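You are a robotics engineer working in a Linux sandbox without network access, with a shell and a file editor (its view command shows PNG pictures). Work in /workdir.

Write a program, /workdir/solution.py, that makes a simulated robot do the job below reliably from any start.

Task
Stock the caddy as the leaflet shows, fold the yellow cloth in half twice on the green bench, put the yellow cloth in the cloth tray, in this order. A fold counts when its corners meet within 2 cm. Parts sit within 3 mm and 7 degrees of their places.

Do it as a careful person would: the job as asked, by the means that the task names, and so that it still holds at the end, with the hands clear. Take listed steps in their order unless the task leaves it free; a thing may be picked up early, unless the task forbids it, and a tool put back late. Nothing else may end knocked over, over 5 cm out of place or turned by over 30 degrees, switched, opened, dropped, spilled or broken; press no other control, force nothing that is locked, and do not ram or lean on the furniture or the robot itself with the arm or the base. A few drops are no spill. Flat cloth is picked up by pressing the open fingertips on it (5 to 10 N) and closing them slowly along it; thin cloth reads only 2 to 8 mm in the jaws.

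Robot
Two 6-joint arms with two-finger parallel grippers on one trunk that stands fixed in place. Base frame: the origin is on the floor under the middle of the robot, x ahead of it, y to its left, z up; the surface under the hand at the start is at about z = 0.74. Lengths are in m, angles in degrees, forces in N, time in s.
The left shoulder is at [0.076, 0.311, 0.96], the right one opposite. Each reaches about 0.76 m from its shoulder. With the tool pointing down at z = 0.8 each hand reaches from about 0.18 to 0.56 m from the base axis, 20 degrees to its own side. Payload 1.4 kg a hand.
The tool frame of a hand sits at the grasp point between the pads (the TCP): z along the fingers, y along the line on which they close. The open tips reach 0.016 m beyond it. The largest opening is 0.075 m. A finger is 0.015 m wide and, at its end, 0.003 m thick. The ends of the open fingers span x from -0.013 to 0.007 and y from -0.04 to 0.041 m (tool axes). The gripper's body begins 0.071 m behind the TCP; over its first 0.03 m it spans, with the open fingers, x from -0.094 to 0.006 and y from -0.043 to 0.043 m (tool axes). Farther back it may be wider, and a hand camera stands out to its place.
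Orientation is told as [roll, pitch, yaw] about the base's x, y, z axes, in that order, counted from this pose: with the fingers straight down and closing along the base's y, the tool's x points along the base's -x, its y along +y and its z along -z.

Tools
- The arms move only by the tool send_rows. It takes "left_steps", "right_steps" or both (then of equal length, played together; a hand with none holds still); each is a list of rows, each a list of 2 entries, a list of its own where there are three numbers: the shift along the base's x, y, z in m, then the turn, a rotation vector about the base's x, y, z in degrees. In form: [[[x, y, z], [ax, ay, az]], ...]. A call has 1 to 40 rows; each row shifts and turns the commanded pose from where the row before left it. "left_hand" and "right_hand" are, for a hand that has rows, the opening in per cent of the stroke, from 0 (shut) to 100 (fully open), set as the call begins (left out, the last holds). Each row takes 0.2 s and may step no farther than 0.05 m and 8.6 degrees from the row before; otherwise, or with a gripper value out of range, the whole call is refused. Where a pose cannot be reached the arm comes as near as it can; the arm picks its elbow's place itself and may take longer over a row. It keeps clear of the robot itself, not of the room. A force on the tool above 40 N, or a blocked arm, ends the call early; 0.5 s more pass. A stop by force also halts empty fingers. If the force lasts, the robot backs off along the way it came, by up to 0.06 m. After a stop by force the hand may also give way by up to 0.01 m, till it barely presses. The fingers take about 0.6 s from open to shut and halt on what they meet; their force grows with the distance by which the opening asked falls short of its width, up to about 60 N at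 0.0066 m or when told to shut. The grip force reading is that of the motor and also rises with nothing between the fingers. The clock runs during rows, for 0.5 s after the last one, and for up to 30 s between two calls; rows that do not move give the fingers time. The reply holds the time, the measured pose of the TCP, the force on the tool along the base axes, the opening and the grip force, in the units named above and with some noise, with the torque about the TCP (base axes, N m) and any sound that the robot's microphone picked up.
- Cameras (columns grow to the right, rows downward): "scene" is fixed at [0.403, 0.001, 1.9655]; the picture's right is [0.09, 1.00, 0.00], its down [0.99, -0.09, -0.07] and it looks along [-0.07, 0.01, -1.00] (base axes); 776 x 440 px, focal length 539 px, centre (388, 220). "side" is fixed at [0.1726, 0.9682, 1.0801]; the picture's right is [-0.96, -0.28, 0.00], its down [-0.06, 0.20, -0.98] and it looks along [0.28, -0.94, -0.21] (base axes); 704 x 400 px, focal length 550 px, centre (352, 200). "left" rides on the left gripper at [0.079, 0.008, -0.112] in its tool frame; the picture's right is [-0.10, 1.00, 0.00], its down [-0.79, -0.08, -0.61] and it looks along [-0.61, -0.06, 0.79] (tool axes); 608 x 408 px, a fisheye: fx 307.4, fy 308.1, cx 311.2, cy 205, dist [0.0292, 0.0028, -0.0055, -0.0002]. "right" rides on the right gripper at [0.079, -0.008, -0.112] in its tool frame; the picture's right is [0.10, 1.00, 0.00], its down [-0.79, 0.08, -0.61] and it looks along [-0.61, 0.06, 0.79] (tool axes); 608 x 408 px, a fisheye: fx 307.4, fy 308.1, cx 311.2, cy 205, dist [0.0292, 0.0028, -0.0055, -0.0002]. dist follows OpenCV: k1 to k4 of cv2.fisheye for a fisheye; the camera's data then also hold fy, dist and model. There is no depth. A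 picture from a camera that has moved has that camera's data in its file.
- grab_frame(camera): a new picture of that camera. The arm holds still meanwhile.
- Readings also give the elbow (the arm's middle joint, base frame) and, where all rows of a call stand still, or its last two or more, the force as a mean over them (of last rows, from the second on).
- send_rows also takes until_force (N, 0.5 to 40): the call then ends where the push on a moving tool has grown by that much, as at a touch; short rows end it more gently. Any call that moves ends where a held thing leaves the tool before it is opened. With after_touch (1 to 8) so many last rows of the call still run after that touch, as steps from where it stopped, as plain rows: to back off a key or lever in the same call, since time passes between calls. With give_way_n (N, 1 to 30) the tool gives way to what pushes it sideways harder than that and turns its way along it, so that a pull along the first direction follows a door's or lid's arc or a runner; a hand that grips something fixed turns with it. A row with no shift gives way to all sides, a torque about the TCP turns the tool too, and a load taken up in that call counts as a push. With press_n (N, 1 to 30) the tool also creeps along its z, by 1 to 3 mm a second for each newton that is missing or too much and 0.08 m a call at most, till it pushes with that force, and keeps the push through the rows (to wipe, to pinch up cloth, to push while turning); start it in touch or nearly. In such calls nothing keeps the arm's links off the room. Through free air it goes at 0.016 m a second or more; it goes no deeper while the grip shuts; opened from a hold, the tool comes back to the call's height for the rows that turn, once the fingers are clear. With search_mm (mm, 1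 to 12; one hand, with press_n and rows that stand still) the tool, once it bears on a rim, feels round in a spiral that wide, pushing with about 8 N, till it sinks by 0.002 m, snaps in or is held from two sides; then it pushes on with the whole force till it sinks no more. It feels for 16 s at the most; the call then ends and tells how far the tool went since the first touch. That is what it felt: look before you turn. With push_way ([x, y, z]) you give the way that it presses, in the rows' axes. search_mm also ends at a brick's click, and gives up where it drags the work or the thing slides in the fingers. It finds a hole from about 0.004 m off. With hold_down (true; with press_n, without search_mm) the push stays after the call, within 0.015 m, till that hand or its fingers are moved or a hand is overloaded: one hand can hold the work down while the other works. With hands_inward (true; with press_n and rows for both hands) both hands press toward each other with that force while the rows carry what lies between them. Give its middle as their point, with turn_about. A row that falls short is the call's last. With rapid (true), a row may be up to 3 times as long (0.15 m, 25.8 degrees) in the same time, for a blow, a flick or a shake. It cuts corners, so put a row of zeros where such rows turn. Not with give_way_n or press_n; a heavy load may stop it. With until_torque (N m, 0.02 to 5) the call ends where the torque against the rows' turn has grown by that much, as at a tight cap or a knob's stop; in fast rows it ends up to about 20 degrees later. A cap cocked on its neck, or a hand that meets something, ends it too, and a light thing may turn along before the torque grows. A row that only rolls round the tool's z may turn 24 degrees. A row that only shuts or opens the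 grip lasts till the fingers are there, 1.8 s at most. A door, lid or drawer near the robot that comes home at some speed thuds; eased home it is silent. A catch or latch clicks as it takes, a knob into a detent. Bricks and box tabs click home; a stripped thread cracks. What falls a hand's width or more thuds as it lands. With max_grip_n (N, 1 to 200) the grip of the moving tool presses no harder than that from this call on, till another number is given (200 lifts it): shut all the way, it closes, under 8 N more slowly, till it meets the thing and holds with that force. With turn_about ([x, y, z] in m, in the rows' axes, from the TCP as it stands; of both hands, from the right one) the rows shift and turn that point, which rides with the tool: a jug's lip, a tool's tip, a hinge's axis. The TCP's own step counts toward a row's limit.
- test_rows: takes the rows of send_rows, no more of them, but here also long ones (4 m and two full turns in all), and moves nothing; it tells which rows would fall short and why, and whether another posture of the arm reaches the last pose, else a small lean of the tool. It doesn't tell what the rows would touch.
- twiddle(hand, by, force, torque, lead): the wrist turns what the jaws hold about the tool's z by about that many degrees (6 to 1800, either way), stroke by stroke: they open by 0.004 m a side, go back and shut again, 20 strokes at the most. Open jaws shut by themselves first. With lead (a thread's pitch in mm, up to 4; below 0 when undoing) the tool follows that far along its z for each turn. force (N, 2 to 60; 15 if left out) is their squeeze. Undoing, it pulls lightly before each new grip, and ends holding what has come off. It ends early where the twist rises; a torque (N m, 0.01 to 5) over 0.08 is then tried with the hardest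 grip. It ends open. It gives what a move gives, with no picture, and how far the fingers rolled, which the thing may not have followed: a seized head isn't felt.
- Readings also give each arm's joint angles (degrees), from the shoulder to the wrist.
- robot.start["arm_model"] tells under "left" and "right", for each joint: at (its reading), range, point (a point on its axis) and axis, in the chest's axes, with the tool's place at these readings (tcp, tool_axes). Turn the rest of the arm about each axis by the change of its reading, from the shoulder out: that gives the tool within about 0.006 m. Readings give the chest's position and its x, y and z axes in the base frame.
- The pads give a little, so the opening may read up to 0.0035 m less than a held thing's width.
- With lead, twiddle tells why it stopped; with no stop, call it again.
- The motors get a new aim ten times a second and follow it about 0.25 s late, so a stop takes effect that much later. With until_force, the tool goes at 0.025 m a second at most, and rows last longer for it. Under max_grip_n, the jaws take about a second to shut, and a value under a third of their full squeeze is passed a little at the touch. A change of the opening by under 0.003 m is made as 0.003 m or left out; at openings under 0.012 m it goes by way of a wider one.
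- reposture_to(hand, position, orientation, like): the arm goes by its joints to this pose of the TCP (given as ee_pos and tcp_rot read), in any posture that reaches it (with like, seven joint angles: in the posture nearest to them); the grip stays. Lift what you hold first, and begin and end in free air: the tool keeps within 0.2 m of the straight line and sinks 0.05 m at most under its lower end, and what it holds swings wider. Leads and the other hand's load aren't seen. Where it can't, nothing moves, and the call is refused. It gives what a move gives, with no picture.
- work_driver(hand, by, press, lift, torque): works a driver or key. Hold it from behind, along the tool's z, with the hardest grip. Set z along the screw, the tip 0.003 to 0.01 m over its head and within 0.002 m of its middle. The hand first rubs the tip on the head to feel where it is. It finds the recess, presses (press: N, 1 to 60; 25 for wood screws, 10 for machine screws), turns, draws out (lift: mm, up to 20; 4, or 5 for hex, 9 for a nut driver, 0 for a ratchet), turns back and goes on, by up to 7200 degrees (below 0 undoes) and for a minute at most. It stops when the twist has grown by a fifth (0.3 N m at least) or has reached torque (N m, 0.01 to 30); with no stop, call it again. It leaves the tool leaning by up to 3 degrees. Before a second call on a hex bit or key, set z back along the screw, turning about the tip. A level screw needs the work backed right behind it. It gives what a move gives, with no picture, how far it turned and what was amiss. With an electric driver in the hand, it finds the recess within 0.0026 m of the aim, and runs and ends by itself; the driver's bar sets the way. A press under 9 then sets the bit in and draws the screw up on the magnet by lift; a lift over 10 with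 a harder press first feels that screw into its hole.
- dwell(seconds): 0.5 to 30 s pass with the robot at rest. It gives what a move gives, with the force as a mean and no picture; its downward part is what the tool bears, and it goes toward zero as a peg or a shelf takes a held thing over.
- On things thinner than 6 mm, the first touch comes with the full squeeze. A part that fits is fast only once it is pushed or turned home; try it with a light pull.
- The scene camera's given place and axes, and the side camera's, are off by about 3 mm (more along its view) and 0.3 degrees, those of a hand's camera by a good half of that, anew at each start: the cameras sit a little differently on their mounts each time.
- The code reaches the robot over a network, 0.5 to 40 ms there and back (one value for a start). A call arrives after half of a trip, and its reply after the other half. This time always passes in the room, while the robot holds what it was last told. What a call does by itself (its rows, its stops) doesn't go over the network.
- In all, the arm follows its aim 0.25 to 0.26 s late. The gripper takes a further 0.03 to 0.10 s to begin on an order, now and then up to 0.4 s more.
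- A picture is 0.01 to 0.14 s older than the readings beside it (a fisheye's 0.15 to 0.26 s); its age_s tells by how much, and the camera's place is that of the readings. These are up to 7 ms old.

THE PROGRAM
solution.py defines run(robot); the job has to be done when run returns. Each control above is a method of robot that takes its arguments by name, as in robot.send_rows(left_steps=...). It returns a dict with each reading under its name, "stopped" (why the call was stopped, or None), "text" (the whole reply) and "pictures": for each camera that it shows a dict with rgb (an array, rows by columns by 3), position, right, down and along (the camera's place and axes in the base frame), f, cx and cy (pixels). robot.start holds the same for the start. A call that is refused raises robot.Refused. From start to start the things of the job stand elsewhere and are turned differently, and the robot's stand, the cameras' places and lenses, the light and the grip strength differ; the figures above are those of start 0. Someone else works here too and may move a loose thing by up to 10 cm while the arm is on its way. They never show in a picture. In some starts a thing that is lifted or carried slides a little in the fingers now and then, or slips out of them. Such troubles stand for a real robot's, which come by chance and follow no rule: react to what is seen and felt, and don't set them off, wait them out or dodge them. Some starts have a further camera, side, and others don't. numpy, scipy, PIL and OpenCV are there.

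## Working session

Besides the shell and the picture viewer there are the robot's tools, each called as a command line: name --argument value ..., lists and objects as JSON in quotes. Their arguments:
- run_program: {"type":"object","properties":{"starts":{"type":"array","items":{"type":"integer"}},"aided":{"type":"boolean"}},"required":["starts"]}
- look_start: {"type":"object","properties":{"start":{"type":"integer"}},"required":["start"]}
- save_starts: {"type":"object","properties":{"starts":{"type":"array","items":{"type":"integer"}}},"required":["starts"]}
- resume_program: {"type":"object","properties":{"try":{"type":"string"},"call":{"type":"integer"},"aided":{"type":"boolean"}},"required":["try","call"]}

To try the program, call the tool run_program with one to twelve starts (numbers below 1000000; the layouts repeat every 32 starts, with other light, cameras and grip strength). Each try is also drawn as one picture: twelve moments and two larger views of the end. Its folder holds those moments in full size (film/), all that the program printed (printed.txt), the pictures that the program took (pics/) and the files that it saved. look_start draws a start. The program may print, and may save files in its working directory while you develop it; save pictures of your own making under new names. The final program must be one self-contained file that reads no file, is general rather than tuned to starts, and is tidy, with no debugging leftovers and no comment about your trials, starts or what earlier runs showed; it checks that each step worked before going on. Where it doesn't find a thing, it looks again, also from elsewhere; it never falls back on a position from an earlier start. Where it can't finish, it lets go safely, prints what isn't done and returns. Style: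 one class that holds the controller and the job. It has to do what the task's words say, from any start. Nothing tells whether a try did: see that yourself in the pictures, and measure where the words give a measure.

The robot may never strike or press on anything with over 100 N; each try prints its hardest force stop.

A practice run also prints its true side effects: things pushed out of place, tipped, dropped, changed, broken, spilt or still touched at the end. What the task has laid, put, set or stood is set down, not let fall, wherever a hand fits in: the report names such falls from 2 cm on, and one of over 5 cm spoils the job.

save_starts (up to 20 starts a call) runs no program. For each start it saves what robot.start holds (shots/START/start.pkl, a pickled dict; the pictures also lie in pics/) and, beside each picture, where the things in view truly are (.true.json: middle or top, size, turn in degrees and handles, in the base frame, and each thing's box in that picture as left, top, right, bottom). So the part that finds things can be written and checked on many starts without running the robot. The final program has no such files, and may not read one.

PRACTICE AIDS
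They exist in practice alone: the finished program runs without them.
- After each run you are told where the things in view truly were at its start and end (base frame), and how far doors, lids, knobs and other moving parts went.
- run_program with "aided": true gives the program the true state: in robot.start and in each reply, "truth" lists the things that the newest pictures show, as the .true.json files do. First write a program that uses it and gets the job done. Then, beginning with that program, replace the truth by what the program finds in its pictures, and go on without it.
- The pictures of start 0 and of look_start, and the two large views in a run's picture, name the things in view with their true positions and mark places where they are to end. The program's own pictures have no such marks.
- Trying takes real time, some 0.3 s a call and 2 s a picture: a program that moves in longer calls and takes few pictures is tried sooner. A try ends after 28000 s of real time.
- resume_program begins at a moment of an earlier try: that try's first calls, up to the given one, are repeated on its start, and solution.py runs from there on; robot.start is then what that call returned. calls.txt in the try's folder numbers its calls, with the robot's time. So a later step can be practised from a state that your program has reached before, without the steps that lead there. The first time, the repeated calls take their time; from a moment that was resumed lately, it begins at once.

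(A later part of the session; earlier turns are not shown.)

```bash
cd /workdir/src; cat e_cloth.py
```

```text
    # ---- seeing the cloth
    # Its corners are numbered anticlockwise, and edge k runs from corner k to the next. Edge 0 is the newest fold;
    # of the flat cloth, the edge on the right. The cloth's frame lies in its middle, with its x along edge 0.

    def corners(self, errors=None):
        return self.cloth + (self.errors if errors is None else errors)[self.slot["cloth"]].reshape(4, 3)

    def place_cloth(self, corners, doubt):
        """Starts afresh on corners that are about here."""
        slot, self.cloth = self.slot["cloth"], corners
        self.errors[slot] = self.doubt[slot] = self.doubt[:, slot] = 0
        self.doubt[slot, slot] = np.diag([doubt ** 2, doubt ** 2, 0] * 4)

    @staticmethod
    def edge_frame(corners, edge, corner):
        """A frame at one of an edge's corners, with its x pointing off the cloth."""
        return pose(corners[corner], rot_z(bearing(corners[(edge + 1) % 4] - corners[edge]) - np.pi / 2))

    def cloth_frame(self, corners):
        """The cloth's frame, whose y is the line of the next fold, and half of its spans."""
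        right, left = corners[:2].mean(0), corners[2:].mean(0)
        across = unit((left - right) * (1, 1, 0) if self.folds != 1 else np.cross(UP, corners[2] - corners[3]))
        half = np.array([norm(corners[2] - corners[3]), (left - right) @ across]) / 2
        return pose(np.r_[(left - half[1] * across)[:2], TABLE], rot_z(bearing(across) - np.pi / 2)), half

    def cloth_outline(self):
        """The points of the cloth's outline that are in clear view in the newest picture, and their normals."""
        mask_out(self.view, [apply(frame, lattice(*np.c_[-kind.half, kind.half], (0, kind.height))) for kind, frame in self.bodies()])
        patch = cloth_patch(self.view)
        return np.zeros((2, 0, 3)) if patch is None else (patch.rim[patch.free], patch.normals[patch.free])

    def sight_cloth(self):
        """Learns from the cloth's outline near its corners in the newest picture. Gives the (corner, edge) pairs seen."""
        def offsets(errors, rays):
            eye = self.eye(camera, errors)
            rays = rays @ eye[:3, :3].T
            points = eye[:3, 3] + rays * (level - eye[2, 3]) / rays[..., 2:]
            return apply(inv(self.edge_frame(self.corners(errors), edge, corner)), points)

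        camera, seen, (points, normals) = self.view.camera, set(), self.cloth_outline()
        rays = apply(inv(self.view.pose), points)
        for span, corner, way in itertools.product(((0.045, 0.09), (0.006, 0.045)), range(4), (1, -1)):
            edge = (corner - (way < 0)) % 4
            frame, thickness = self.edge_frame(self.corners(), edge, corner), self.cloth[corner, 2] - TABLE
            beyond, _, above = apply(inv(frame), self.view.pose[:3, 3])
            level = TABLE + (thickness if beyond < 0 else 0.5 * MM)
            out, along, _ = offsets(self.errors, rays).T
            piece = np.flatnonzero((normals @ frame[:3, 0] > 0.85) & (way * along > span[0]) & (way * along < span[1]) & (abs(out) < 0.07))
            if len(piece) < 6:
                continue
            piece = piece[abs(out[piece] - np.sort(out[piece])[len(piece) // 2]) < 4 * MM]
            ray = rays[piece].mean(0)
            slope = self.sensitivity(lambda errors: pose(offsets(errors, ray)), camera, "cloth")[0]
            noise = 0.3 * thickness * (1 + abs(beyond) / above) + 0.04 * abs(along[piece].mean()) + 0.5 * norm(ray) / self.view.focal[0]
            spread, miss = slope @ self.doubt @ slope + noise ** 2, offsets(self.errors, ray)[0]
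            if len(piece) >= 6 and miss ** 2 < 16 * spread:
                gain = self.doubt @ slope / spread
                self.errors -= gain * miss
                self.doubt -= np.outer(gain, gain) * spread
                seen.add((corner, edge))
        self.say("SIGHT", camera, len(seen), *(self.corners()[:, :2] * 1000))
        return seen

    def off_centre(self, hand):
        """With both fingertips pressing: how the tool must move to stand level and midway between the cloth's ends."""
        self.take_picture(hand)
        tool = self.frame(hand)
        tip, across = apply(tool, TIP), unit(tool[:3, 1] * (1, 1, 0))
        levelling = turn(np.cross(tool[:3, 1], across))
        self.view.pose = pose(np.r_[tip[:2], TABLE + 2 * MM * (1 + self.folds)], levelling) @ pose(-tip) @ self.view.pose
        points, normals = self.cloth_outline()
        aside, inward = (points - tip) @ across, (points - tip) @ np.cross(across, UP)
        ends = []
        for side in (-1, 1):
            end = np.flatnonzero((side * normals @ across > 0.85) & (abs(side * aside - SHEET / 2) < 0.03) & (abs(inward - 0.04) < 0.045))
            ends += [np.median(aside[end[np.argsort(inward[end])[:16]]])] if len(end) > 5 else []
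        self.say("CENTRE", hand, np.array(ends) * 1000, "off %.1f roll %.2f" % (np.sum(ends) * 500, tool[2, 1] / DEG))
        return (np.mean(ends) if len(ends) == 2 else 0) * across, levelling.T

    def survey_cloth(self):
        for _ in range(3):
            self.look_from_above()
            patch = cloth_patch(self.view)
            if patch is not None:
                options = [np.roll(corners_of(patch), k, 0) for k in range(4)]
                corners = min(options, key=lambda option: abs(wrap(bearing(option[1] - option[0]) - self.cloth_yaw)))
                self.place_cloth(corners + np.outer(CORNER_HEIGHTS[self.folds], MM * UP), 0.02)
                self.sight_cloth()
                return self.corners()
        raise RuntimeError("the cloth is nowhere to be seen")

    # ---- planning the cloth's moves

    def bench_cost(self):
        """A function that tells how badly the cloth would lie on a rectangle, given by its frame and half its spans."""
        floor, things = room_map(self.overview, "bench", "yellow"), cKDTree(self.obstacles()[:, :2])

        def cost(frame, half):
            points = apply(frame, lattice(*np.linspace(-half, half, 11).T, [0]))
            room = min(floor(points).min() + 0.015, things.query(points[:, :2])[0].min())
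            return (max(0.02 - room, 0) / 0.008) ** 2

        return cost

    @staticmethod
    def fingertips(place, heading, tilt, roll=0.0):
        """The tool's pose with the tips of its leaning fingers at a place."""
        return pose(place, leaning(heading, tilt) @ rot_z(-roll)) @ pose(-TIP)

    @staticmethod
    def course_strain(hand, tools, obstacles, opening=0.04):
        """The mean strain of poses near the bench. To press there, an arm must be neither stretched nor close to the body."""
        strain = 0
        for tool in tools:
            spare = body_margin(hand, tool) - 0.012, inverse(hand, tool)[2] - JOINT_LOW[2]
            if min(spare) <= 0 or strain == np.inf:
                return np.inf
            strain += strain_of(hand, shifted(tool, 8 * MM * UP), opening, obstacles) + (0.01 / spare[0]) ** 2 + (14 * DEG / spare[1]) ** 2
        return strain / len(tools)

    def fold_grasp(self, hand, tilt, half_width):
        """A tool's pose in the fold's frame: at one end of the fold, leaning in along it, and closing across it."""
        return self.fingertips((0, SIDE[hand] * (half_width - P["inset"][self.folds][hand == "right"]), 0), -SIDE[hand] * np.pi / 2, tilt)

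    def laying(self, end, way):
        """The fold's poses from hanging to lying at end, with the cloth trailing toward way times its x."""
        drag, roll = P["drag"][self.folds], P["roll"][self.folds] * DEG
        return [end @ pose((way * (P["trail"] * share + drag), 0, P["low"] + (P["hang"] - P["low"]) * share), rot_y(-way * roll * (1 - 0.3 * share)))
                for share in np.linspace(1, 0, 8)] + [end @ pose(P["low"] * UP, rot_y(-way * roll))]

    def plan_fold(self, fold, half, cost, obstacles):
        """The easiest way to pinch the cloth along the fold and lay it down near by."""
        ends, best = [], Bag(strain=np.inf)
        for way, back, aside in itertools.product(P["ways"][self.folds], np.arange(0, 0.16, 0.03), np.arange(-0.04, 0.05, 0.02)):
            end = fold @ pose((-way * back, aside, 0))
            lying = end @ pose((way * SHEET / 4, 0, 0))
            ends.append((cost(lying, np.array([SHEET / 4 + 0.01, half[1]])) + (norm(lying[:2, 3] - WORK_PLACE) / 0.08) ** 2, way, end))
        pinching = {hand: {tilt * DEG: k / 4 + self.course_strain(hand, [fold @ self.fold_grasp(hand, tilt * DEG, half[1])], obstacles)
                           for k, tilt in enumerate(P["tilts"][self.folds][hand == "right"])} for hand in HANDS}
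        least = sum(min(strains.values()) for strains in pinching.values())
        for strain, way, end in sorted(ends, key=lambda option: option[0])[:16]:
            if strain + least >= best.strain:
                break
            tilts = {}
            for hand in HANDS:
                strains = {tilt: first + self.course_strain(hand, [frame @ self.fold_grasp(hand, tilt, half[1]) for frame in self.laying(end, way)[::-8]], obstacles, 0.02)
                           for tilt, first in pinching[hand].items() if first < np.inf}
                tilts[hand] = min(strains, key=strains.get)
                strain += strains[tilts[hand]]
            if strain < best.strain:
                best = Bag(strain=strain, tilts=tilts, end=end, way=way)
        best.strain += cost(fold, half)
        return best

    def plan_slide(self, start, half, cost, obstacles):
        """The best way to slide the cloth, under two pressing hands, to where it is easy to fold."""
        def between(end, share):
            return pose(start[:3, 3] + share * (end - start)[:3, 3], blend(start, end, share)[:3, :3])

        ends, best = [], Bag(strain=np.inf)
        for x, y, yaw in itertools.product(np.arange(-0.06, 0.07, 0.02), np.arange(-0.1, 0.11, 0.02), (-20, -10, 0, 10, 20)):
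            end = pose((*(WORK_PLACE + (x, y)), TABLE), rot_z(yaw * DEG))
            effort = norm(difference(start, end) / (0.2, 0.2, 1, 1, 1, 1.5)) ** 2 + 0.2 * cost(between(end, 0.6), half)
            ends.append((effort + cost(end, half) + (np.hypot(x, y) / 0.08) ** 2 + (yaw / 20) ** 2, effort, end))
        spots = np.array(PRESS_SPOTS[self.folds])
        spots = spots * (-1 if self.folds and start[1, 0] > 0.3 else 1, 1, 1)
        for _, strain, end in sorted(ends, key=lambda option: option[0])[:20]:
            strain += self.plan_fold(end, half, cost, obstacles).strain
            if strain >= best.strain:
                continue
            shares, options = np.linspace(0, 1, 9), {hand: [] for hand in HANDS}
            for hand, spot in zip(HANDS, spots):
                places = [apply(between(end, share), spot * (1 + 0.03 * share)) for share in shares]
                headings = np.array([bearing(place - SHOULDER[hand]) for place in places])
                rolls = difference(start, end)[5] * shares - headings
                for tilt, offset in itertools.product((10, 20, 30, 38), (0, -35, 35)):
                    tools = [self.fingertips(place, heading, tilt * DEG, roll - rolls[[0, -1]].mean() + offset * DEG)
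                             for place, heading, roll in zip(places, headings, rolls)]
                    options[hand].append((self.course_strain(hand, tools[::4], obstacles, 0), tools))
                options[hand] = sorted(options[hand], key=lambda option: option[0])[:4]
            for (first, left), (second, right) in itertools.product(*options.values()):
                total = strain + 0.3 * (first + second)
                if total < best.strain:
                    total += (0.03 / max(min(map(hands_apart, left[::2], right[::2])) - 0.015, 1e-4)) ** 2
                if total < best.strain:
                    best = Bag(strain=total, tools={"left": left, "right": right}, end=end)
        return best

    # ---- handling the cloth

    def rise(self, hands, height=0.06):
        self.move({hand: shifted(self.frame(hand), height * UP) for hand in hands}, pace=0.02)

    def carry(self, tools, **options):
        """Moves the hands together through lists of poses."""
        self.follow({hand: [inverse(hand, tool) for tool in tools[hand]] for hand in tools}, **options)

    def close_in(self, goals):
        """Brings the hands down near to their goals, a function of the cloth's place, which they refine by looking."""
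        def above(height):
            return {hand: shifted(tool, height * UP) for hand, tool in goals().items()}

        self.travel(above(0.1))
        for height in (0.05, 0.015):
            for hand in goals():
                self.look(hand)
                self.sight_cloth()
            self.move(above(height), pace=0.02)
        for hand in goals():
            self.look(hand)
            self.sight_cloth()

    def press(self, goals, push):
        """Lowers the fingertips onto the cloth, and only then bears down on it."""
        self.carry({hand: [shifted(tool, 4 * MM * UP), tool, tool] for hand, tool in goals.items()}, pace=0.008, push=push, settle=2)

    def slide_cloth(self, slide):
        push = dict.fromkeys(HANDS, -P["slide"] * UP)
        self.grip(dict.fromkeys(HANDS, 0))
        self.travel({hand: shifted(tools[0], 0.04 * UP) for hand, tools in slide.tools.items()})
        self.press({hand: tools[0] for hand, tools in slide.tools.items()}, push)
        self.carry({hand: tools[1:] for hand, tools in slide.tools.items()}, pace=0.012, push=push, pushing=True)
        self.rise(HANDS)
        self.cloth_yaw = bearing(slide.end[:, 0])

    def pinch(self, goals, width=None):
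        stage, hands = self.folds, list(goals())
        self.grip(dict.fromkeys(hands, P["w"][stage]))
        self.close_in(goals)
        tools, push = goals(), dict.fromkeys(hands, -P["f"][stage] * UP)
        self.press(tools, push)
        if width is not None:
            for _ in range(3):
                fixes = {hand: self.off_centre(hand) for hand in hands}
                if all(norm(shift) < 2 * MM and abs(self.frame(hand)[2, 1] - tools[hand][2, 1]) < 0.6 * DEG for hand, (shift, _) in fixes.items()):
                    break
                for hand, (shift, roll) in fixes.items():
                    tip = apply(tools[hand], TIP)
                    tools[hand] = pose(tip + shift, roll @ turn(np.cross(tools[hand][:3, 1], unit(tools[hand][:3, 1] * (1, 1, 0))))) @ pose(-tip) @ tools[hand]
                self.rise(hands, 0.012)
                self.move({hand: shifted(tool, 0.015 * UP) for hand, tool in tools.items()})
                self.press(tools, push)
            frame, half = self.cloth_frame(self.corners())
            tools = {hand: shifted(tools[hand], SIDE[hand] * max(width - half[1], 0) * frame[:3, 1]) for hand in hands}
            push = {hand: push[hand] + SIDE[hand] * P["pull"][stage] * frame[:3, 1] for hand in hands}
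            self.move(tools, push=push, pace=0.006)
        self.cl("touch", *hands)
        self.grip(dict.fromkeys(hands, 0), force=P["g"][stage], rows=12 if P["g"][stage] < 8 else 6)
        soft = {hand: self.arms[hand].gap for hand in hands}
        self.grip(dict.fromkeys(hands, 0), force=P["firm"][stage])
        self.say("PINCH", *["%s soft %.1f firm %.1f %s" % (hand, soft[hand] * 1000, self.arms[hand].gap * 1000, self.arms[hand].force) for hand in soft])
        self.cl("pinched", *soft)

    def make_room(self):
        """Slides the cloth to where both hands can fold it, and gives the plan for that."""
        for attempt in range(4):
            (frame, half), cost, obstacles = self.cloth_frame(self.survey_cloth()), self.bench_cost(), self.obstacles()
            self.cl("survey")
            plan = self.plan_fold(frame, half, cost, obstacles)
            self.say("HERE %.1f" % plan.strain, frame[:2, 3] * 1000, round(bearing(frame[:, 0]) / DEG), half * 2000)
            if plan.strain < 6 + 2 * attempt or attempt == 3:
                break
            slide = self.plan_slide(frame, half, cost, obstacles)
            if slide.strain >= plan.strain - 2:
                break
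            self.say("SLIDE %.1f" % slide.strain, slide.end[:2, 3] * 1000, round(bearing(slide.end[:, 0]) / DEG))
            self.slide_cloth(slide)
        if plan.strain == np.inf:
            raise RuntimeError("there is no room to fold the cloth")
        self.say("PLAN %.1f" % plan.strain, plan.way, plan.end[:2, 3] * 1000, [round(t / DEG) for t in plan.tilts.values()])
        return plan

    def fold(self):
        """Pinches the cloth at both ends of its midline, lifts it till both halves hang, and lays it down sideways."""
        def goals():
            frame, half = self.cloth_frame(self.corners())
            return {hand: frame @ self.fold_grasp(hand, tilt, half[1]) for hand, tilt in plan.tilts.items()}

        def take(frames, stretch, **options):
            self.carry({hand: [frame @ self.fold_grasp(hand, tilt, width + stretch) for frame in frames] for hand, tilt in plan.tilts.items()}, **options)

        plan, stretch = self.make_room(), P["stretch"][self.folds]
        self.pinch(goals, 0 if self.folds else SHEET / 2)
        fold, half = self.cloth_frame(self.corners())
        width, path = half[1] if self.folds else SHEET / 2, self.laying(plan.end, plan.way)
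        top = shifted(fold, P["hang"] * UP)
        take([shifted(fold, 0.015 * UP)], stretch, pace=0.008)
        take([blend(fold, top, share) for share in np.linspace(0.25, 1, 6)], stretch, pace=0.025)
        take([blend(top, path[0], share) for share in np.linspace(0.125, 1, 8)], stretch, pace=0.025, settle=3)
        self.cl("lifted", *HANDS)
        take(path, stretch, pace=0.015)
        take(path[-1:], 0, pace=0.01)
        self.cl("laid", *HANDS)
        self.grip(dict.fromkeys(HANDS, P["rel"]), rows=3)
        self.move({hand: self.frame(hand) @ pose(-0.04 * UP) for hand in HANDS}, pace=0.015)
        self.rise(HANDS, 0.05)
        self.folds, self.cloth_yaw, self.closed_end = self.folds + 1, bearing(plan.end[:, 0]) - plan.way * np.pi / 2, plan.way

    @staticmethod
    def scooping(depth, roll):
        """The place of the open fingertips in a fold's frame, with the lower one on the bench this far under the fold."""
        if not roll:
            return pose((depth, 0, 0), rot_y(-P["lean"] * DEG))
        return pose((depth, 0, 0), rot_y(-roll)) @ pose((P["w"][2] / 2 + 3 * MM, 0, 0))

    def plan_stowing(self, hold):
        """The easiest way for the right hand to lift the cloth by a fold at hold, and to lay it in the tray."""
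        def slant(frame):
            return wrap(bearing(frame[:, 0]) + heading - bearing(frame[:3, 3] - SHOULDER["right"]))

        obstacles, best = self.obstacles(), Bag(strain=np.inf)
        length, back = (0.19, 0.088) if P["diag"] else (0.14, 0.064)
        for heading, tilt in itertools.product((np.pi / 2, -np.pi / 2), (0, 12, 24, 36)):
            grasp = pose(-9 * MM * np.cos(tilt * DEG) * heading_vector(heading)) @ self.fingertips((0, 0, 0), heading, tilt * DEG)
            first, scoop = min((k + self.course_strain("right", [hold @ self.scooping(depth, roll * DEG) @ grasp for depth in (-0.015, P["deep"])], obstacles), roll * DEG)
                               for k, roll in enumerate(P["scoop"]))
            for quarter, askew, roll in itertools.product(range(4), (0, -8, 8), P["roll3"]):
                strain = first + (tilt / 35) ** 2 + (askew / 6) ** 2 + (P["roll3"][0] - roll) / 6
                end = self.frame("tray") @ pose(4 * MM * UP, rot_z((quarter + P["diag"] / 2) * np.pi / 2 + askew * DEG)) @ pose((-back, 0, 0))
                laying = [end @ pose((length * min(share, 1), 0, P["low3"] + length * share), rot_y(-roll * DEG * max(1 - share, 0) ** 0.5))
                          for share in [1 + 0.035 / length, *np.linspace(1, 0, 9)]]
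                top = hold @ pose((length / 3, 0, (laying[0] - hold)[2, 3]))
                swing = slant(laying[0]) - slant(top) + wrap(bearing(laying[0][:3, 3] - SHOULDER["right"]) - bearing(top[:3, 3] - SHOULDER["right"]))
                across = [pose(top[:3, 3] + share * (laying[0] - top)[:3, 3], rot_z(share * swing) @ top[:3, :3]) for share in np.linspace(0, 1, 16)]
                strain += (swing / 2.5) ** 2
                for frames, opening in ((laying[::-3], 0.02), (across[::5], 0)):
                    if strain < best.strain:
                        strain += self.course_strain("right", [frame @ grasp for frame in frames], obstacles, opening)
                if strain < best.strain:
                    best = Bag(strain=strain, grasp=grasp, scoop=scoop, across=across, laying=laying,
                               info=(quarter, askew, round(heading), tilt, round(scoop / DEG), roll, round(swing / DEG), round(first, 1)))
        if best.strain == np.inf:
            raise RuntimeError("there is no way to the tray")
        self.say("PLAN3 %.1f" % best.strain, best.info)
        return best

    def stow_cloth(self):
        """Lifts the folded cloth by its last fold, and lays it in the tray."""
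        def hold():
            frame, half = self.cloth_frame(self.corners())
            return frame @ pose((P["diag"] * half[0], -half[1], 0), rot_z(np.pi / 2 + P["diag"] * np.pi / 4))

        def take(frames, **options):
            self.carry({"right": [frame @ plan.grasp for frame in frames]}, **options)

        def under(depth):
            return hold() @ self.scooping(depth, plan.scoop)

        self.survey_cloth()
        self.cl("FOLD2")
        plan = self.plan_stowing(hold())
        if plan.scoop:
            push = {"right": -2 * UP}
            self.grip({"right": P["w"][2]})
            self.close_in(lambda: {"right": under(-0.015) @ plan.grasp})
            self.press({"right": under(-0.015) @ plan.grasp}, push)
            take([under(depth) for depth in np.linspace(-0.015, P["deep"], 5)[1:]], pace=0.006, push=push, pushing=True)
            self.cl("touch", "right")
            self.grip({"right": 0}, force=25, rows=6)
            self.grip({"right": 0})
            self.say("PINCH %.1f" % (self.arms["right"].gap * 1000))
            self.cl("pinched", "right")
        else:
            self.pinch(lambda: {"right": under(P["deep"]) @ plan.grasp})
        start = shifted(self.frame("right") @ inv(plan.grasp), 0.015 * UP)
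        take([start], pace=0.008)
        take([blend(start, plan.across[0], share) for share in np.linspace(0.125, 1, 8)], pace=0.025)
        self.cl("lifted", "right")
        take(plan.across, pace=0.025, settle=3)
        self.cl("over", "right")
        take(plan.laying, pace=0.015)
        self.cl("laid", "right")
        self.grip({"right": P["rel"]}, rows=3)
        self.move({"right": self.frame("right") @ pose(-0.04 * UP)}, pace=0.015)
        self.rise(["right"], 0.05)
```

```bash
cd /workdir/src; cat b_vision.py
```

```text
# ---------------------------------------------------------------- pictures

# A tone is (log red/green, log blue/green, log brightness), each less that of the bench. A colour is
# a streak in the first two, from its pale end to its deep one, with a width and a range of brightness.
COLOURS = {
    "bench": ((0, 0), (0, 0), 0.07, -0.8, 0.35), "grey": ((0.2, 0.11), (0.25, 0.21), 0.07, -1.5, 1.3),
    "white": ((0.2, 0.11), (0.23, 0.2), 0.1, 0.2, 1.5), "label": ((0.19, 0.07), (0.13, 0.31), 0.09, -0.8, 0.4),
    "black": ((0.07, 0.04), (0.25, 0.11), 0.17, -3, -0.65), "murky": ((0.02, -0.04), (0.42, -0.19), 0.12, -1.9, -0.6),
    "brown": ((0.35, -0.04), (0.74, -0.34), 0.13, -2, -0.45), "yellow": ((0.32, -0.42), (0.34, -0.9), 0.17, -1, 0.7),
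    "orange": ((0.7, -0.28), (0.9, -1.0), 0.14, -0.9, 0.6), "red": ((0.72, -0.02), (1.27, -0.16), 0.15, -1.8, 0.1),
    "purple": ((0.16, 0.3), (0.54, 0.81), 0.11, -1.6, -0.3), "blue": ((-0.06, 0.45), (-0.38, 0.91), 0.17, -1.5, 0.4),
    "green": ((-0.22, -0.14), (-0.58, -0.39), 0.11, -1.2, 0.3),
}


def likeness(tones, colour, shade=0.0):
    """How well tones match a colour, from 0 to 1. shade is how much darker it may be than in the open."""
    pale, deep, width, darkest, brightest = COLOURS[colour]
    red, blue, light = tones[..., 0] - pale[0], tones[..., 1] - pale[1], tones[..., 2]
    dr, db = deep[0] - pale[0], deep[1] - pale[1]
    depth = np.clip((red * dr + blue * db) / (dr ** 2 + db ** 2 + 1e-9), 0, 1)
    aside = np.maximum(np.hypot(red - depth * dr, blue - depth * db) - width, 0)
    return np.exp(-((aside / 0.04) ** 2 + ((light - np.clip(light, darkest - shade, brightest)) / 0.15) ** 2) / 2)


def camera_pose(picture):
    return pose(picture["position"], Rotation.from_matrix(
        np.array([picture["right"], picture["down"], picture["along"]]).T).as_matrix())


def view_of(picture, usual_tone):
    """A picture made ready for measuring. usual_tone stands in where little of the bench shows."""
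    rgb = picture["rgb"].astype(np.float32)
    logs = np.log(cv2.GaussianBlur(rgb, (0, 0), 0.8) + 8)
    tones = np.dstack([logs[..., 0] - logs[..., 1], logs[..., 2] - logs[..., 1], logs.mean(2)])
    bench = (tones[..., 0] < -0.1) & (tones[..., 0] > -0.42) & (tones[..., 1] < 0.02) & (tones[..., 2] > 3.5)
    tone = np.median(tones[bench], 0) if bench.sum() > 4000 else usual_tone
    tones -= tone
    weight, light = (cv2.blur(cv2.blur(layer.astype(np.float32), (61, 61)), (61, 61))
                     for layer in (bench, bench * tones[..., 2]))
    tones[..., 2] -= light / (weight + 0.01)
    return Bag(image=cv2.GaussianBlur(np.log(rgb + 20), (0, 0), 0.6), tones=tones, tone=tone,
               clear=np.ones(bench.shape, np.uint8), pose=camera_pose(picture), shade=0.0,
               focal=np.array([picture["f"], picture.get("fy", picture["f"])]),
               centre=np.array([picture["cx"], picture["cy"]]),
               fisheye=np.array(picture["dist"]) if picture.get("model") == "fisheye" else None)


def pixels(view, points):
    """Where points, given in the camera's axes, show in its picture."""
    if view.fisheye is None:
        return points[..., :2] / np.maximum(points[..., 2:], 1e-3) * view.focal + view.centre
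    aside = np.maximum(np.hypot(points[..., 0], points[..., 1]), 1e-9)
    angle = np.minimum(np.arctan2(aside, points[..., 2]), 1.5)
    bent = angle * np.polyval([*view.fisheye[::-1], 1], angle ** 2)
    return points[..., :2] * (bent / aside)[..., None] * view.focal + view.centre


def project(view, points):
    return pixels(view, apply(inv(view.pose), points))


def sample(image, spots):
    """The image's values at pixel positions of any shape; zero outside it."""
    flat = spots.reshape(-1, 2).astype(np.float32)
    padded = np.resize(flat, (len(flat) // 1024 + 1, 1024, 2)) if len(flat) else np.zeros((1, 1024, 2), np.float32)
    values = cv2.remap(image, padded, None, cv2.INTER_LINEAR).reshape(-1, *image.shape[2:])
    return values[:len(flat)].reshape(spots.shape[:-1] + image.shape[2:])


def mask_out(view, hulls):
    """Marks the picture's rim and what lies behind convex pieces, given by their corners, as not clear."""
    for corners in hulls:
        points = corners[:, None] + np.linspace(0, 1, 7)[:, None, None, None] * (corners - corners[:, None])
        points = apply(inv(view.pose), points.reshape(-1, 3))
        points = points[unit(points)[:, 2] > 0.3]
        if len(points):
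            cv2.fillConvexPoly(view.clear, cv2.convexHull(pixels(view, points).astype(np.int32)), 0)
    if view.fisheye is not None:
        view.clear &= cv2.circle(np.zeros_like(view.clear), tuple(int(c) for c in view.centre), 340, 1, -1)
    view.clear = cv2.erode(view.clear, np.ones((9, 9), np.uint8), borderValue=0)


def colour_support(view, kind, points, normals, shifts=0, seen=True):
    """How well the colours agree with a kind whose skin lies at points, which may hold many placings."""
    spots = project(view, points) + shifts
    weights = np.maximum((unit(view.pose[:3, 3] - points) * normals).sum(-1) - 0.15, 0) * seen
    total = weights.sum(-1) + 1e-6
    weights = weights * sample(view.clear, spots)
    tones = sample(view.tones, spots)
    matches, shares = [], []
    for colour, band in kind.bands:
        area = weights[..., band].sum(-1)
        matches.append((weights[..., band] * likeness(tones[..., band, :], colour, view.shade)).sum(-1) / (area + 1e-6))
        shares.append(np.minimum(area / total, 0.15) + 1e-6)
    logs = (np.log(np.array(matches) + 0.1) * shares).sum(0) / np.sum(shares, 0)
    return (np.exp(logs) - 0.1) * np.minimum(weights.sum(-1) / total / 0.3, 1)


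def contrast(change):
    """The size of a change in the log image, counting colour more than brightness."""
    light = change.mean(-1, keepdims=True)
    return np.sqrt(light[..., 0] ** 2 + 3 * ((change - light) ** 2).sum(-1))


def firmness(slope):
    return slope ** 2 / (slope ** 2 + 0.04 ** 2)


def visible_edges(view, kind, frame, others):
    """The visible edge points in the kind's frame, their pixels, their normals there, and the share in view."""
    eye = view.pose[:3, 3]
    step = 4 * norm(eye - apply(frame, kind.middle)) / view.focal[0]
    points, directions = edges(kind.shape, apply(inv(frame), eye), max(step, kind.reach / 25))
    own = ~hidden(apply(frame, points), eye, [(kind, frame)])
    points, directions = points[own], directions[own]
    spots = project(view, apply(frame, points))
    along = unit(project(view, apply(frame, points + 1e-4 * directions)) - spots)
    keep = sample(view.clear, spots) > 0
    keep[keep] = ~hidden(apply(frame, points[keep]), eye, others)
    return points[keep], spots[keep], along[keep, ::-1] * (-1, 1), keep.sum() / max(len(keep), 1)


def nearest_edges(offsets, slopes, expected, spread):
    """On each profile across an edge, the firm step nearest to where it is expected, and its weight."""
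    peaks = (slopes[:, 1:-1] >= slopes[:, :-2]) & (slopes[:, 1:-1] > slopes[:, 2:])
    merit = peaks * firmness(slopes[:, 1:-1]) * np.exp(-0.5 * ((offsets[1:-1] - expected[:, None]) / spread) ** 2)
    row, best = np.arange(len(slopes)), merit.argmax(1)
    before, top, after = (slopes[row, best + k] for k in range(3))
    fine = np.clip(0.25 * (before - after) / np.minimum(before - 2 * top + after, -1e-9), -0.25, 0.25)
    return offsets[best + 1] + fine, merit[row, best]


def best_shift(view, kind, frame, spots, normals, radius):
    """The shift in the picture, within a radius, at which a kind's edges and colours agree best."""
    span = np.arange(-radius, radius + 0.1, max(1.0, radius / 24))
    shifts = lattice(span, span)
    shifts = shifts[norm(shifts, axis=1) <= radius, None]
    few = slice(None, None, len(spots) // 150 + 1)
    at, across = spots[few] + shifts, normals[few]
    support = firmness(contrast(sample(view.image, at + across) - sample(view.image, at - across)) / 2)
    merit = (support * sample(view.clear, at)).mean(1) * (1 - 0.2 * (norm(shifts[:, 0], axis=1) / radius) ** 2)
    likely = np.argsort(-merit)[:150]
    colours = colour_support(view, kind, apply(frame, kind.points), kind.normals @ frame[:3, :3].T, shifts[likely])
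    return shifts[likely[np.argmax(merit[likely] * (0.3 + colours))], 0]


def register(view, kind, frame, covariance, others):
    """Fits a kind's edges to the picture, starting from a pose with the covariance of its twist.

    Gives None if too little of it would show; else the twist found, its covariance, the share
    of the thing that is in view, and how well its edges and colours agree with the picture.
    """
    twist, information, offsets = np.zeros(6), inv(covariance), np.arange(-7, 7.1, 0.5)
    for stage, spread in enumerate((None, 2.5, 1.6, 1.0)):
        placed = frame @ nudge(twist)
        points, spots, normals, share = visible_edges(view, kind, placed, others)
        if len(points) < 10 or share < 0.15:
            return None
        moved = [project(view, apply(frame @ nudge(twist + step), points)) for step in 1e-5 * np.eye(6)]
        jacobian = np.stack([((there - spots) * normals).sum(1) / 1e-5 for there in moved], 1)
        if stage == 0:
            radius = 3.5 * np.sqrt(np.percentile(((jacobian @ covariance) * jacobian).sum(1), 80))
            if radius > 3:
                shift = best_shift(view, kind, placed, spots, normals, min(radius, 60))
                weighted = jacobian.T / len(points)
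                twist = np.linalg.solve(information + weighted @ jacobian, weighted @ (normals @ shift))
            continue
        line = spots[:, None] + np.arange(-7.5, 7.6, 0.5)[:, None] * normals[:, None]
        beside = normals[:, None, ::-1] * (-1, 1)
        profile = sum(sample(view.image, line + k * beside) for k in (-1.5, 0, 1.5)) / 3
        slopes, start = contrast(profile[:, 2:] - profile[:, :-2]), twist
        for _ in range(3):
            found, weights = nearest_edges(offsets, slopes, jacobian @ (twist - start), spread)
            weighted = jacobian.T * weights
            posterior = inv(information + weighted @ jacobian)
            twist = posterior @ weighted @ (found + jacobian @ start)
    placed = frame @ nudge(twist)
    points = apply(placed, kind.points)
    colours = colour_support(view, kind, points, kind.normals @ placed[:3, :3].T,
                             seen=~hidden(points, view.pose[:3, 3], others))
    return Bag(twist=twist, covariance=posterior, pose=placed, share=share, edges=weights.mean(),
               quality=weights.mean() * np.sqrt(max(colours, 0)), surprise=np.sqrt(twist @ information @ twist))


def convincing(fit, least=0.33):
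    return fit is not None and fit.edges > 0.42 and fit.quality > least


def resting(kind, lying):
    """A kind's poses on the bench about the vertical through its middle: upright, or on its side."""
    if not lying:
        yaws = [0] if kind.round else np.arange(0, 90 if kind is TRAY else 180, 7.5) * DEG
        return [pose(TABLE * UP, rot_z(yaw)) for yaw in yaws]
    return [pose((TABLE + kind.half[0]) * UP, rot_z(yaw) @ rot_y(np.pi / 2)) @ pose(-kind.middle[2] * UP)
            for yaw in np.arange(0, 360, 12) * DEG]


def resting_doubt(frame, shift, yaw, tipping=0.2 * DEG):
    """The covariance of the twist of a thing that rests on the bench, but only roughly at this pose."""
    axes = np.kron(np.eye(2), frame[:3, :3])
    return axes.T @ np.diag(np.square([shift, shift, 0.08 * tipping, tipping, tipping, yaw])) @ axes


def on_bench(view, points):
    """The share of the clear ones among points, along their last axis but one, that show bench or cloth."""
    spots = project(view, points)
    clear, tones = sample(view.clear, spots), sample(view.tones, spots)
    return (clear * np.maximum(likeness(tones, "bench"), likeness(tones, "yellow"))).sum(-1) / (clear.sum(-1) + 1)


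def detect(view, kind, places, others, lying=False):
    """The best convincing fit of a kind that rests on the bench near any of the places, or None."""
    large = kind in (CADDY, TRAY)
    offsets = np.c_[places, np.zeros(len(places))]
    radius = kind.reach if lying else norm(kind.half) if not kind.round else kind.half[0]
    ring = np.array([heading_vector(angle) for angle in np.arange(0, 360, 18) * DEG])
    surround = np.minimum(on_bench(view, offsets[:, None] + (radius + 10 * MM) * ring + TABLE * UP) / 0.55, 1)
    core = offsets[:, None] + 0.6 * kind.half.min() * ring[::4] + TABLE * UP
    core = core + UP * (kind.half[0] if lying else kind.middle[2] * np.linspace(0.5, 1.8, 5)[:, None])
    promising = (surround > 0.5) & (on_bench(view, core) < (0.3 if large else 0.7))
    offsets, surround = offsets[promising], surround[promising]
    few = np.random.default_rng(0).permutation(len(kind.points))[:50 if large else 140]
    sketch = Bag(bands=[(colour, band[few]) for colour, band in kind.bands])
    frames, merits, fits = resting(kind, lying), [], []
    for frame in frames:
        merits.append(surround * colour_support(view, sketch, apply(frame, kind.points[few]) + offsets[:, None],
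                                                kind.normals[few] @ frame[:3, :3].T))
        if not lying and not kind.round:
            margin = apply(frame, loop(kind.shape[0], 16 * MM, 0, kind.reach / 3)[0])
            merits[-1] *= 0.5 + 0.5 * on_bench(view, margin + offsets[:, None])
    merits = np.array(merits)
    for _ in range(6):
        if merits.size == 0 or merits.max() < 0.2:
            break
        which, where = np.unravel_index(merits.argmax(), merits.shape)
        merits[:, norm(offsets - offsets[where], axis=1) < 0.3 * kind.reach] = 0
        for spin in (0, 180) if kind is CADDY else (0,) if kind.round else (0, -15, 15, -30, 30):
            frame = pose(offsets[where], rot_z(spin * DEG)) @ frames[which]
            yaw = 0.01 * DEG if kind.round and not lying else 6 * DEG
            fit = register(view, kind, frame, resting_doubt(frame, 4 * MM, yaw), others)
            if convincing(fit, 0.47) and fit.share > 0.4 and not overlaps(kind, fit.pose, others):
                fits.append(fit)
    return max(fits, key=lambda fit: fit.quality, default=None)


def overlaps(kind, frame, others):
    middle = apply(frame, kind.middle)
    return any((abs(apply(inv(there), middle)[:2]) < other.half + 0.4 * kind.half.min()).all()
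               and abs(apply(inv(there), middle)[2]) < other.height + 0.04 for other, there in others)


def table_map(view, layer, height=TABLE, cell=CELL):
    """A layer of the picture laid out on a level plane, and the place of each of its cells."""
    xs, ys = np.arange(0.1, 1.1, cell), np.arange(-0.85, 0.85, cell)
    places = lattice(xs, ys, [height]).reshape(len(xs), len(ys), 3)
    return sample(layer.astype(np.float32), project(view, places)), places


def room_map(view, *colours):
    """A function that tells how far places lie within the part of the bench that shows these colours; outside, below 0."""
    layer, places = table_map(view, np.max([likeness(view.tones, colour) for colour in colours], 0) * view.clear)
    inside = cv2.medianBlur((layer > 0.15).astype(np.uint8), 5)
    depth = CELL * (cv2.distanceTransform(inside, cv2.DIST_L2, 5) - cv2.distanceTransform(1 - inside, cv2.DIST_L2, 5))
    return lambda points: sample(depth, (points[..., 1::-1] - places[0, 0, 1::-1]) / CELL)


def largest_patch(mask):
    count, labels, stats, _ = cv2.connectedComponentsWithStats(mask.astype(np.uint8))
    return labels == 1 + stats[1:, cv2.CC_STAT_AREA].argmax() if count > 1 else np.zeros(mask.shape, bool)


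def find_leaflet(view, others):
    """The four corners of the leaflet that leans back behind the work, foot first, or None."""
    paper, places = table_map(view, likeness(view.tones, "white") * view.clear)
    bench = largest_patch(table_map(view, likeness(view.tones, "bench"))[0] > 0.5).astype(np.uint8)
    cv2.fillConvexPoly(bench, cv2.convexHull(cv2.findNonZero(bench)), 1)
    paper = (paper > 0.3) & (places[..., 0] > 0.56) & (bench > 0)
    for kind, frame in others:
        paper &= (abs(apply(inv(frame), places)[..., :2]) > kind.half + 0.012).any(-1)
    paper = largest_patch(cv2.morphologyEx(paper.astype(np.uint8), cv2.MORPH_CLOSE, np.ones((5, 5), np.uint8)))
    if paper.sum() < 300:
        return None
    hull = cv2.approxPolyDP(cv2.convexHull(places[paper][:, :2].astype(np.float32)), 0.008, True)[:, 0]
    sides = [(a, b) for a, b in zip(hull, np.roll(hull, -1, 0)) if a[1] - b[1] > max(1.7 * abs(a[0] - b[0]), 0.12)]
    if not sides:
        return None
    foot = np.c_[np.array(min(sides, key=lambda side: side[0][0] + side[1][0])), [TABLE] * 2]
    return np.r_[foot, foot + 0.125 * np.cross(UP, unit(foot[1] - foot[0])) + 0.265 * UP]


def cloth_patch(view):
    """The yellow cloth on the bench: its area, the points of its outline with their normals, and which are in clear view."""
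    cell = CELL / 2
    yellow, places = table_map(view, likeness(view.tones, "yellow", view.shade), TABLE + MM, cell)
    clear = table_map(view, view.clear, TABLE + MM, cell)[0] > 0.99
    patch = cv2.morphologyEx(((yellow > 0.5) & clear).astype(np.uint8), cv2.MORPH_CLOSE, np.ones((3, 3), np.uint8))
    contours = cv2.findContours(patch, cv2.RETR_EXTERNAL, cv2.CHAIN_APPROX_NONE)[0]
    areas = np.array([cv2.contourArea(contour) * cell ** 2 for contour in contours])
    if areas.max(initial=0) < 0.001:
        return None
    kept = np.flatnonzero(areas > (0.5 if view.fisheye is None else 0.05) * areas.max())
    columns, rows = np.concatenate([contours[k][:, 0] for k in kept]).T
    free = cv2.erode(clear.astype(np.uint8), np.ones((5, 5), np.uint8))[rows, columns] > 0
    slopes = np.gradient(cv2.GaussianBlur(patch.astype(np.float32), (0, 0), 2))
    normals = -unit(np.c_[slopes[0][rows, columns], slopes[1][rows, columns], np.zeros(len(rows))])
    return Bag(area=areas[kept].sum(), rim=places[rows, columns] + cell / 2 * normals, normals=normals, free=free)


def corners_of(patch):
    """The corners of the box round a patch of cloth, anticlockwise from the near right one."""
    box = np.c_[cv2.boxPoints(cv2.minAreaRect(patch.rim[:, :2].astype(np.float32))), [TABLE] * 4]
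    return box[np.argsort([wrap(bearing(corner - box.mean(0))) for corner in box])]
```

```bash
cd /workdir/src; cat d_caddy.py
```

```text
    # ---- finding the things

    def look_from_above(self):
        """Parks the arms and brings all that the scene camera shows up to date."""
        self.park(*HANDS)
        seen = self.look("scene")
        for name in KINDS:
            if name in self.things and name not in seen and self.things[name].parent is None:
                self.find(name, within=0.14) or self.find(name)
            elif name not in self.things:
                self.find(name)
            if name == "tray" and self.leaflet is None:
                self.leaflet = find_leaflet(self.view, self.bodies())
                mask_out(self.view, [] if self.leaflet is None else [self.leaflet])
        self.overview = self.view

    def search_for(self, name):
        """Finds a thing that is not where it was: from above, then with a hand from several sides."""
        hand = "right" if name == "tray" else "left"
        last = self.frame(name)[:3, 3] if name in self.things else None
        if name in ITEMS:
            self.things.pop(name, None)
        if not self.children(hand):
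            self.look_from_above()
            if name in self.view.seen or name in ITEMS and self.find(name, lying=True):
                return
        places = [] if last is None else [(last, 0.0), (last, 0.35), (last, -0.35)]
        places += [(SHOULDER[hand] + reach * heading_vector(angle * DEG), 0.0)
                   for reach in (0.3, 0.5) for angle in (30, 0, -20 if hand == "right" else -30)]
        for place, side in places:
            if name in self.peer(hand, place, side) or self.find(name) or name in ITEMS and self.find(name, lying=True):
                return
        raise RuntimeError(f"the {name} is nowhere to be seen")

    def confirm(self, hand, name):
        """Looks with a hand. True if the thing is where it was thought, False if it had to be found anew."""
        lying = not self.upright(name)
        if name in self.look(hand):
            quality = self.view.seen[name].quality
            return name not in ITEMS or quality > 0.7 or not self.find(name, 0.015, lying, better_than=quality + 0.1)
        if not self.find(name, 0.14, lying):
            self.search_for(name)
        return False

    def upright(self, name):
        return self.frame(name)[2, 2] > 0.9

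    # ---- choosing how to hold an item

    def socket(self, name):
        return self.frame("caddy") @ pose(np.r_[ITEMS[name].socket, FLOOR] * MM)

    @staticmethod
    def width(name, grasp):
        """An item's width between the fingers, which grasp it at this pose in its own frame."""
        kind = ITEMS[name]
        return 2 * (kind.half.max() if kind.round else abs(grasp[:2, 1]) @ kind.half)

    def best_placing(self, name, seat, grasp, obstacles):
        """The least strain with which a grasp sets an item on a seat, and the item's turn about its axis for that."""
        spins = [pose(rotation=rot_z(angle * DEG)) for angle in range(0, 360, 10 if ITEMS[name].round else 180)]
        strains = [strain_of("left", seat @ spin @ grasp, self.width(name, grasp) + 8 * MM, obstacles) for spin in spins]
        return min(strains), spins[np.argmin(strains)]

    @staticmethod
    def grasps(name, upright):
        """Groups of grasps in an item's frame, which hold it alike but for its symmetry, each with its strain."""
        kind = ITEMS[name]
        for hold, (tilt, back) in itertools.product(kind.holds, UPRIGHT_GRASPS if upright else LYING_GRASPS):
            for headings in [np.arange(0, 360, 10)] if kind.round else [(0, 180), (90, 270)]:
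                group = [pose((hold * UP - back * np.sign(tilt) * heading_vector(heading * DEG)) * MM,
                              leaning(heading * DEG, tilt * DEG)) for heading in headings]
                if hand_distance(apply(inv(group[0]), kind.points), STROKE).min() > 2 * MM:
                    yield group, (((tilt - 12) / 35) ** 2 if upright else (back / 8) ** 2) + abs(hold - kind.holds[0]) / 8

    def plan(self, name, start, seat):
        """The least strain with which an item goes from start to seat in one grasp, and that grasp."""
        obstacles = self.obstacles(name)
        best = Bag(strain=np.inf, grasp=None, seat=seat)
        for group, strain in self.grasps(name, min(start[2, 2], seat[2, 2]) > 0.9):
            if strain < best.strain:
                strain += self.best_placing(name, seat, group[0], obstacles)[0]
            if strain < best.strain:
                opening = self.width(name, group[0]) + 16 * MM
                strains = [strain + strain_of("left", start @ grasp, opening, obstacles) for grasp in group]
                if min(strains) < best.strain:
                    best.strain, best.grasp = min(strains), group[np.argmin(strains)]
        return best

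    def free_spots(self, name):
        """A few places on the bench, apart from each other, where the left hand has room to set an item down."""
        places = lattice(np.arange(0.2, 0.7, 0.02), np.arange(-0.2, 0.7, 0.02))
        room = np.minimum(room_map(self.overview, "bench")(places) + 0.025, 0.1)
        room = np.minimum(room, cKDTree(self.obstacles(name)[:, :2]).query(places)[0])
        reach = norm(places - SHOULDER["left"][:2], axis=1)
        merit = np.where((room > 0.055) & (places[:, 0] > 0.25) & (reach < 0.5), room - 0.3 * abs(reach - 0.36), -1)
        spots = []
        while len(spots) < 3 and merit.max() > -1:
            spots.append(np.r_[places[merit.argmax()], 0])
            merit[norm(places - spots[-1][:2], axis=1) < 0.1] = -1
        return spots

    def stopovers(self, name, lying=False):
        """Poses on the bench, each with the strain that it takes to get the item from there into its socket."""
        options = []
        for spot in self.free_spots(name):
            standing = [shifted(frame, spot) for frame in resting(ITEMS[name], False)[::4]]
            standing = [(seat, self.plan(name, seat, self.socket(name)).strain) for seat in standing]
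            if lying:
                seat, strain = min(standing, key=lambda option: option[1])
                laid = [shifted(frame, spot) for frame in resting(ITEMS[name], True)[::3]]
                standing = [(frame, strain + self.plan(name, frame, seat).strain) for frame in laid]
            options += [option for option in standing if option[1] < np.inf]
        return options

    def route(self, name):
        """The next move of an item: into its socket if that is easy, else to a stopover on the bench."""
        start = self.frame(name)
        direct = self.plan(name, start, self.socket(name))
        moves = [(direct.strain, Bag(grasp=direct.grasp, seat=None))] if self.upright(name) else []
        for lying in (False,) if self.upright(name) else (False, True):
            if min((strain for strain, _ in moves), default=np.inf) > (8 if self.upright(name) else 30):
                for seat, onward in self.stopovers(name, lying):
                    move = self.plan(name, start, seat)
                    moves.append((move.strain + onward + 4, move))
        strain, move = min(moves, key=lambda option: option[0], default=(np.inf, None))
        if strain == np.inf:
            raise RuntimeError(f"there is no way to take hold of the {name}")
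        return move

    # ---- stocking the caddy

    def held(self, name):
        """The left tool's pose in the frame of an item."""
        return inv(self.frame(name)) @ self.frame("left")

    def pick(self, name, grasp):
        """Takes an item off the bench. False if it has moved meanwhile, so that the grasp must be chosen anew."""
        def goal(height):
            return shifted(self.frame(name) @ grasp, height * UP)

        width, planned = self.width(name, grasp), goal(0)
        self.grip({"left": width + 16 * MM})
        self.travel({"left": goal(0.075)})
        for height in (0.04, 0.0):
            if not self.confirm("left", name) or norm(goal(0)[:3, 3] - planned[:3, 3]) > 0.012:
                return False
            self.move({"left": goal(height)}, pace=0.015)
        for _ in range(3):
            if name not in self.look("left"):
                raise RuntimeError(f"the {name} is not between the fingers")
            if norm(goal(0)[:3, 3] - self.frame("left")[:3, 3]) < 3.5 * MM:
                break
            self.move({"left": goal(0)})
        self.grip({"left": 0}, force=ITEMS[name].squeeze, rows=5)
        if not 0.7 * width - 2 * MM < self.arms["left"].gap < width + 5 * MM:
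            raise RuntimeError(f"the fingers did not close on the {name}")
        self.attach(name, "left")
        closing = self.held(name)[:3, 1]
        self.things[name].local[1, 3] -= apply(inv(self.held(name)), self.held(name)[2, 3] * UP)[1]
        self.loosen(name, np.diag(np.square([0.5 * MM] * 3 + [1.5 * DEG] * 2 + [2 * DEG * (not ITEMS[name].round)]))
                    + np.outer(*[np.r_[closing * 2 * MM, 0, 0, 0]] * 2))
        self.look("left")
        self.move({"left": shifted(self.frame("left"), 0.03 * UP)}, pace=0.015)
        self.check_hold(name)
        return True

    def check_hold(self, name):
        """Looks with the left hand, makes sure that it still holds the item, and gives the names of the things seen."""
        for _ in range(2):
            seen = self.look("left")
            if name in seen and self.arms["left"].gap > ITEMS[name].half.min():
                return seen
        raise RuntimeError(f"the {name} has slipped")

    def let_go(self, name, parent, seat):
        """Opens the fingers from an item that rests on a seat, and draws them up."""
        self.grip({"left": self.width(name, self.held(name)) + 8 * MM}, rows=3)
        self.enter(name, parent, seat, resting_doubt(seat, (0.7 if parent else 3) * MM, 1 * DEG))
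        self.move({"left": shifted(self.frame("left"), 0.06 * UP)}, pace=0.015)
        if name not in self.look("left") and name not in self.look("left"):
            raise RuntimeError(f"the {name} did not stay where it was put")

    def set_down(self, name, seat=None):
        """Sets the held item on the bench, by default where it is easiest to carry on from."""
        options = [(seat, 0)] if seat is not None else self.stopovers(name) or self.stopovers(name, lying=True)
        placings = [(*self.best_placing(name, seat, self.held(name), self.obstacles()), seat, onward)
                    for seat, onward in options]
        strain, spin, seat, _ = min(placings, key=lambda placing: placing[0] + placing[3], default=[np.inf] * 4)
        if strain == np.inf:
            raise RuntimeError(f"there is no room to set the {name} down")
        self.travel({"left": shifted(seat @ spin, 0.03 * UP) @ self.held(name)})
        for height in (0.008, -0.002):
            self.check_hold(name)
            self.move({"left": shifted(seat @ spin, height * UP) @ self.held(name)}, pace=0.008)
        self.check_hold(name)
        self.let_go(name, None, shifted(seat @ spin, (self.frame(name) - seat)[:3, 3] * (1, 1, 0)))

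    def insert(self, name):
        """Puts the held item into its socket, or on the bench if the socket cannot be reached with this hold."""
        def lower(height, pace):
            self.move({"left": shifted(self.socket(name) @ spin, height * UP) @ self.held(name)}, pace=pace)
            if "caddy" not in self.check_hold(name) and "caddy" not in self.check_hold(name):
                raise RuntimeError("the caddy has been moved")
            return apply(inv(self.socket(name)), self.frame(name)[:3, 3])

        depth = (RIM - FLOOR) * MM
        strain, spin = self.best_placing(name, self.socket(name), self.held(name), self.obstacles())
        if strain == np.inf:
            return self.set_down(name)
        self.travel({"left": shifted(self.socket(name) @ spin, (depth + 0.03) * UP) @ self.held(name)})
        if not self.confirm("left", "caddy"):
            return
        for _ in range(8):
            if norm(lower(depth + 0.005, 0.012)[:2]) < 4 * MM and lower(depth - 0.009, 0.006)[2] < depth - 0.005:
                break
            lower(depth + 0.015, 0.012)
        else:
            raise RuntimeError(f"the {name} does not enter its socket")
        if not any(lower(-push, 0.008)[2] < 2.5 * MM for push in (0.002, 0.005, 0.008)):
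            raise RuntimeError(f"the {name} does not reach the bottom of its socket")
        self.let_go(name, "caddy", self.socket(name) @ spin)

    def stocked(self, name):
        return name in self.things and self.things[name].parent == "caddy"

    def regain(self, name):
        """After a setback: lifts the hand clear, and finds out whether it still holds the item or where that is."""
        holding = self.children("left") and self.arms["left"].gap > ITEMS[name].half.min()
        if not holding:
            self.grip({"left": min(self.arms["left"].gap + 12 * MM, STROKE)})
        self.move({"left": shifted(self.frame("left"), 0.035 * UP)}, pace=0.015)
        if holding:
            return
        self.enter(name, "caddy", self.socket(name), resting_doubt(self.socket(name), 0.7 * MM, 1 * DEG))
        self.peer("left", self.socket(name)[:3, 3])
        if not convincing(self.view.seen.get(name), 0.5):
            self.search_for(name)

    def stock(self, name):
        """Brings an item into its socket from wherever it is."""
        upset = False
        for _ in range(8):
            try:
                if upset:
                    upset = False
                    self.regain(name)
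                if name not in self.things:
                    self.search_for(name)
                if self.stocked(name):
                    return True
                if self.children("left"):
                    self.insert(name)
                    continue
                move = self.route(name)
                if self.pick(name, move.grasp) and move.seat is not None:
                    self.set_down(name, move.seat)
            except RuntimeError as trouble:
                print(f"{name}: {trouble}")
                upset = True
        return self.stocked(name) and not upset

    def stock_caddy(self):
        """Stocks the caddy in the leaflet's steps. Within a step the far sockets come first, which leaves most room."""
        self.look_from_above()
        for name in KINDS:
            if name not in self.things:
                self.search_for(name)
        for side in (0.3, -0.3):
            self.peer("left", self.frame("caddy")[:3, 3], side)
        for step in LEAFLET_STEPS:
            for name in sorted(step, key=lambda name: -norm(self.socket(name)[:2, 3] - SHOULDER["left"][:2])):
                if not self.stock(name):
                    raise RuntimeError(f"the {name} is not in the caddy")
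```

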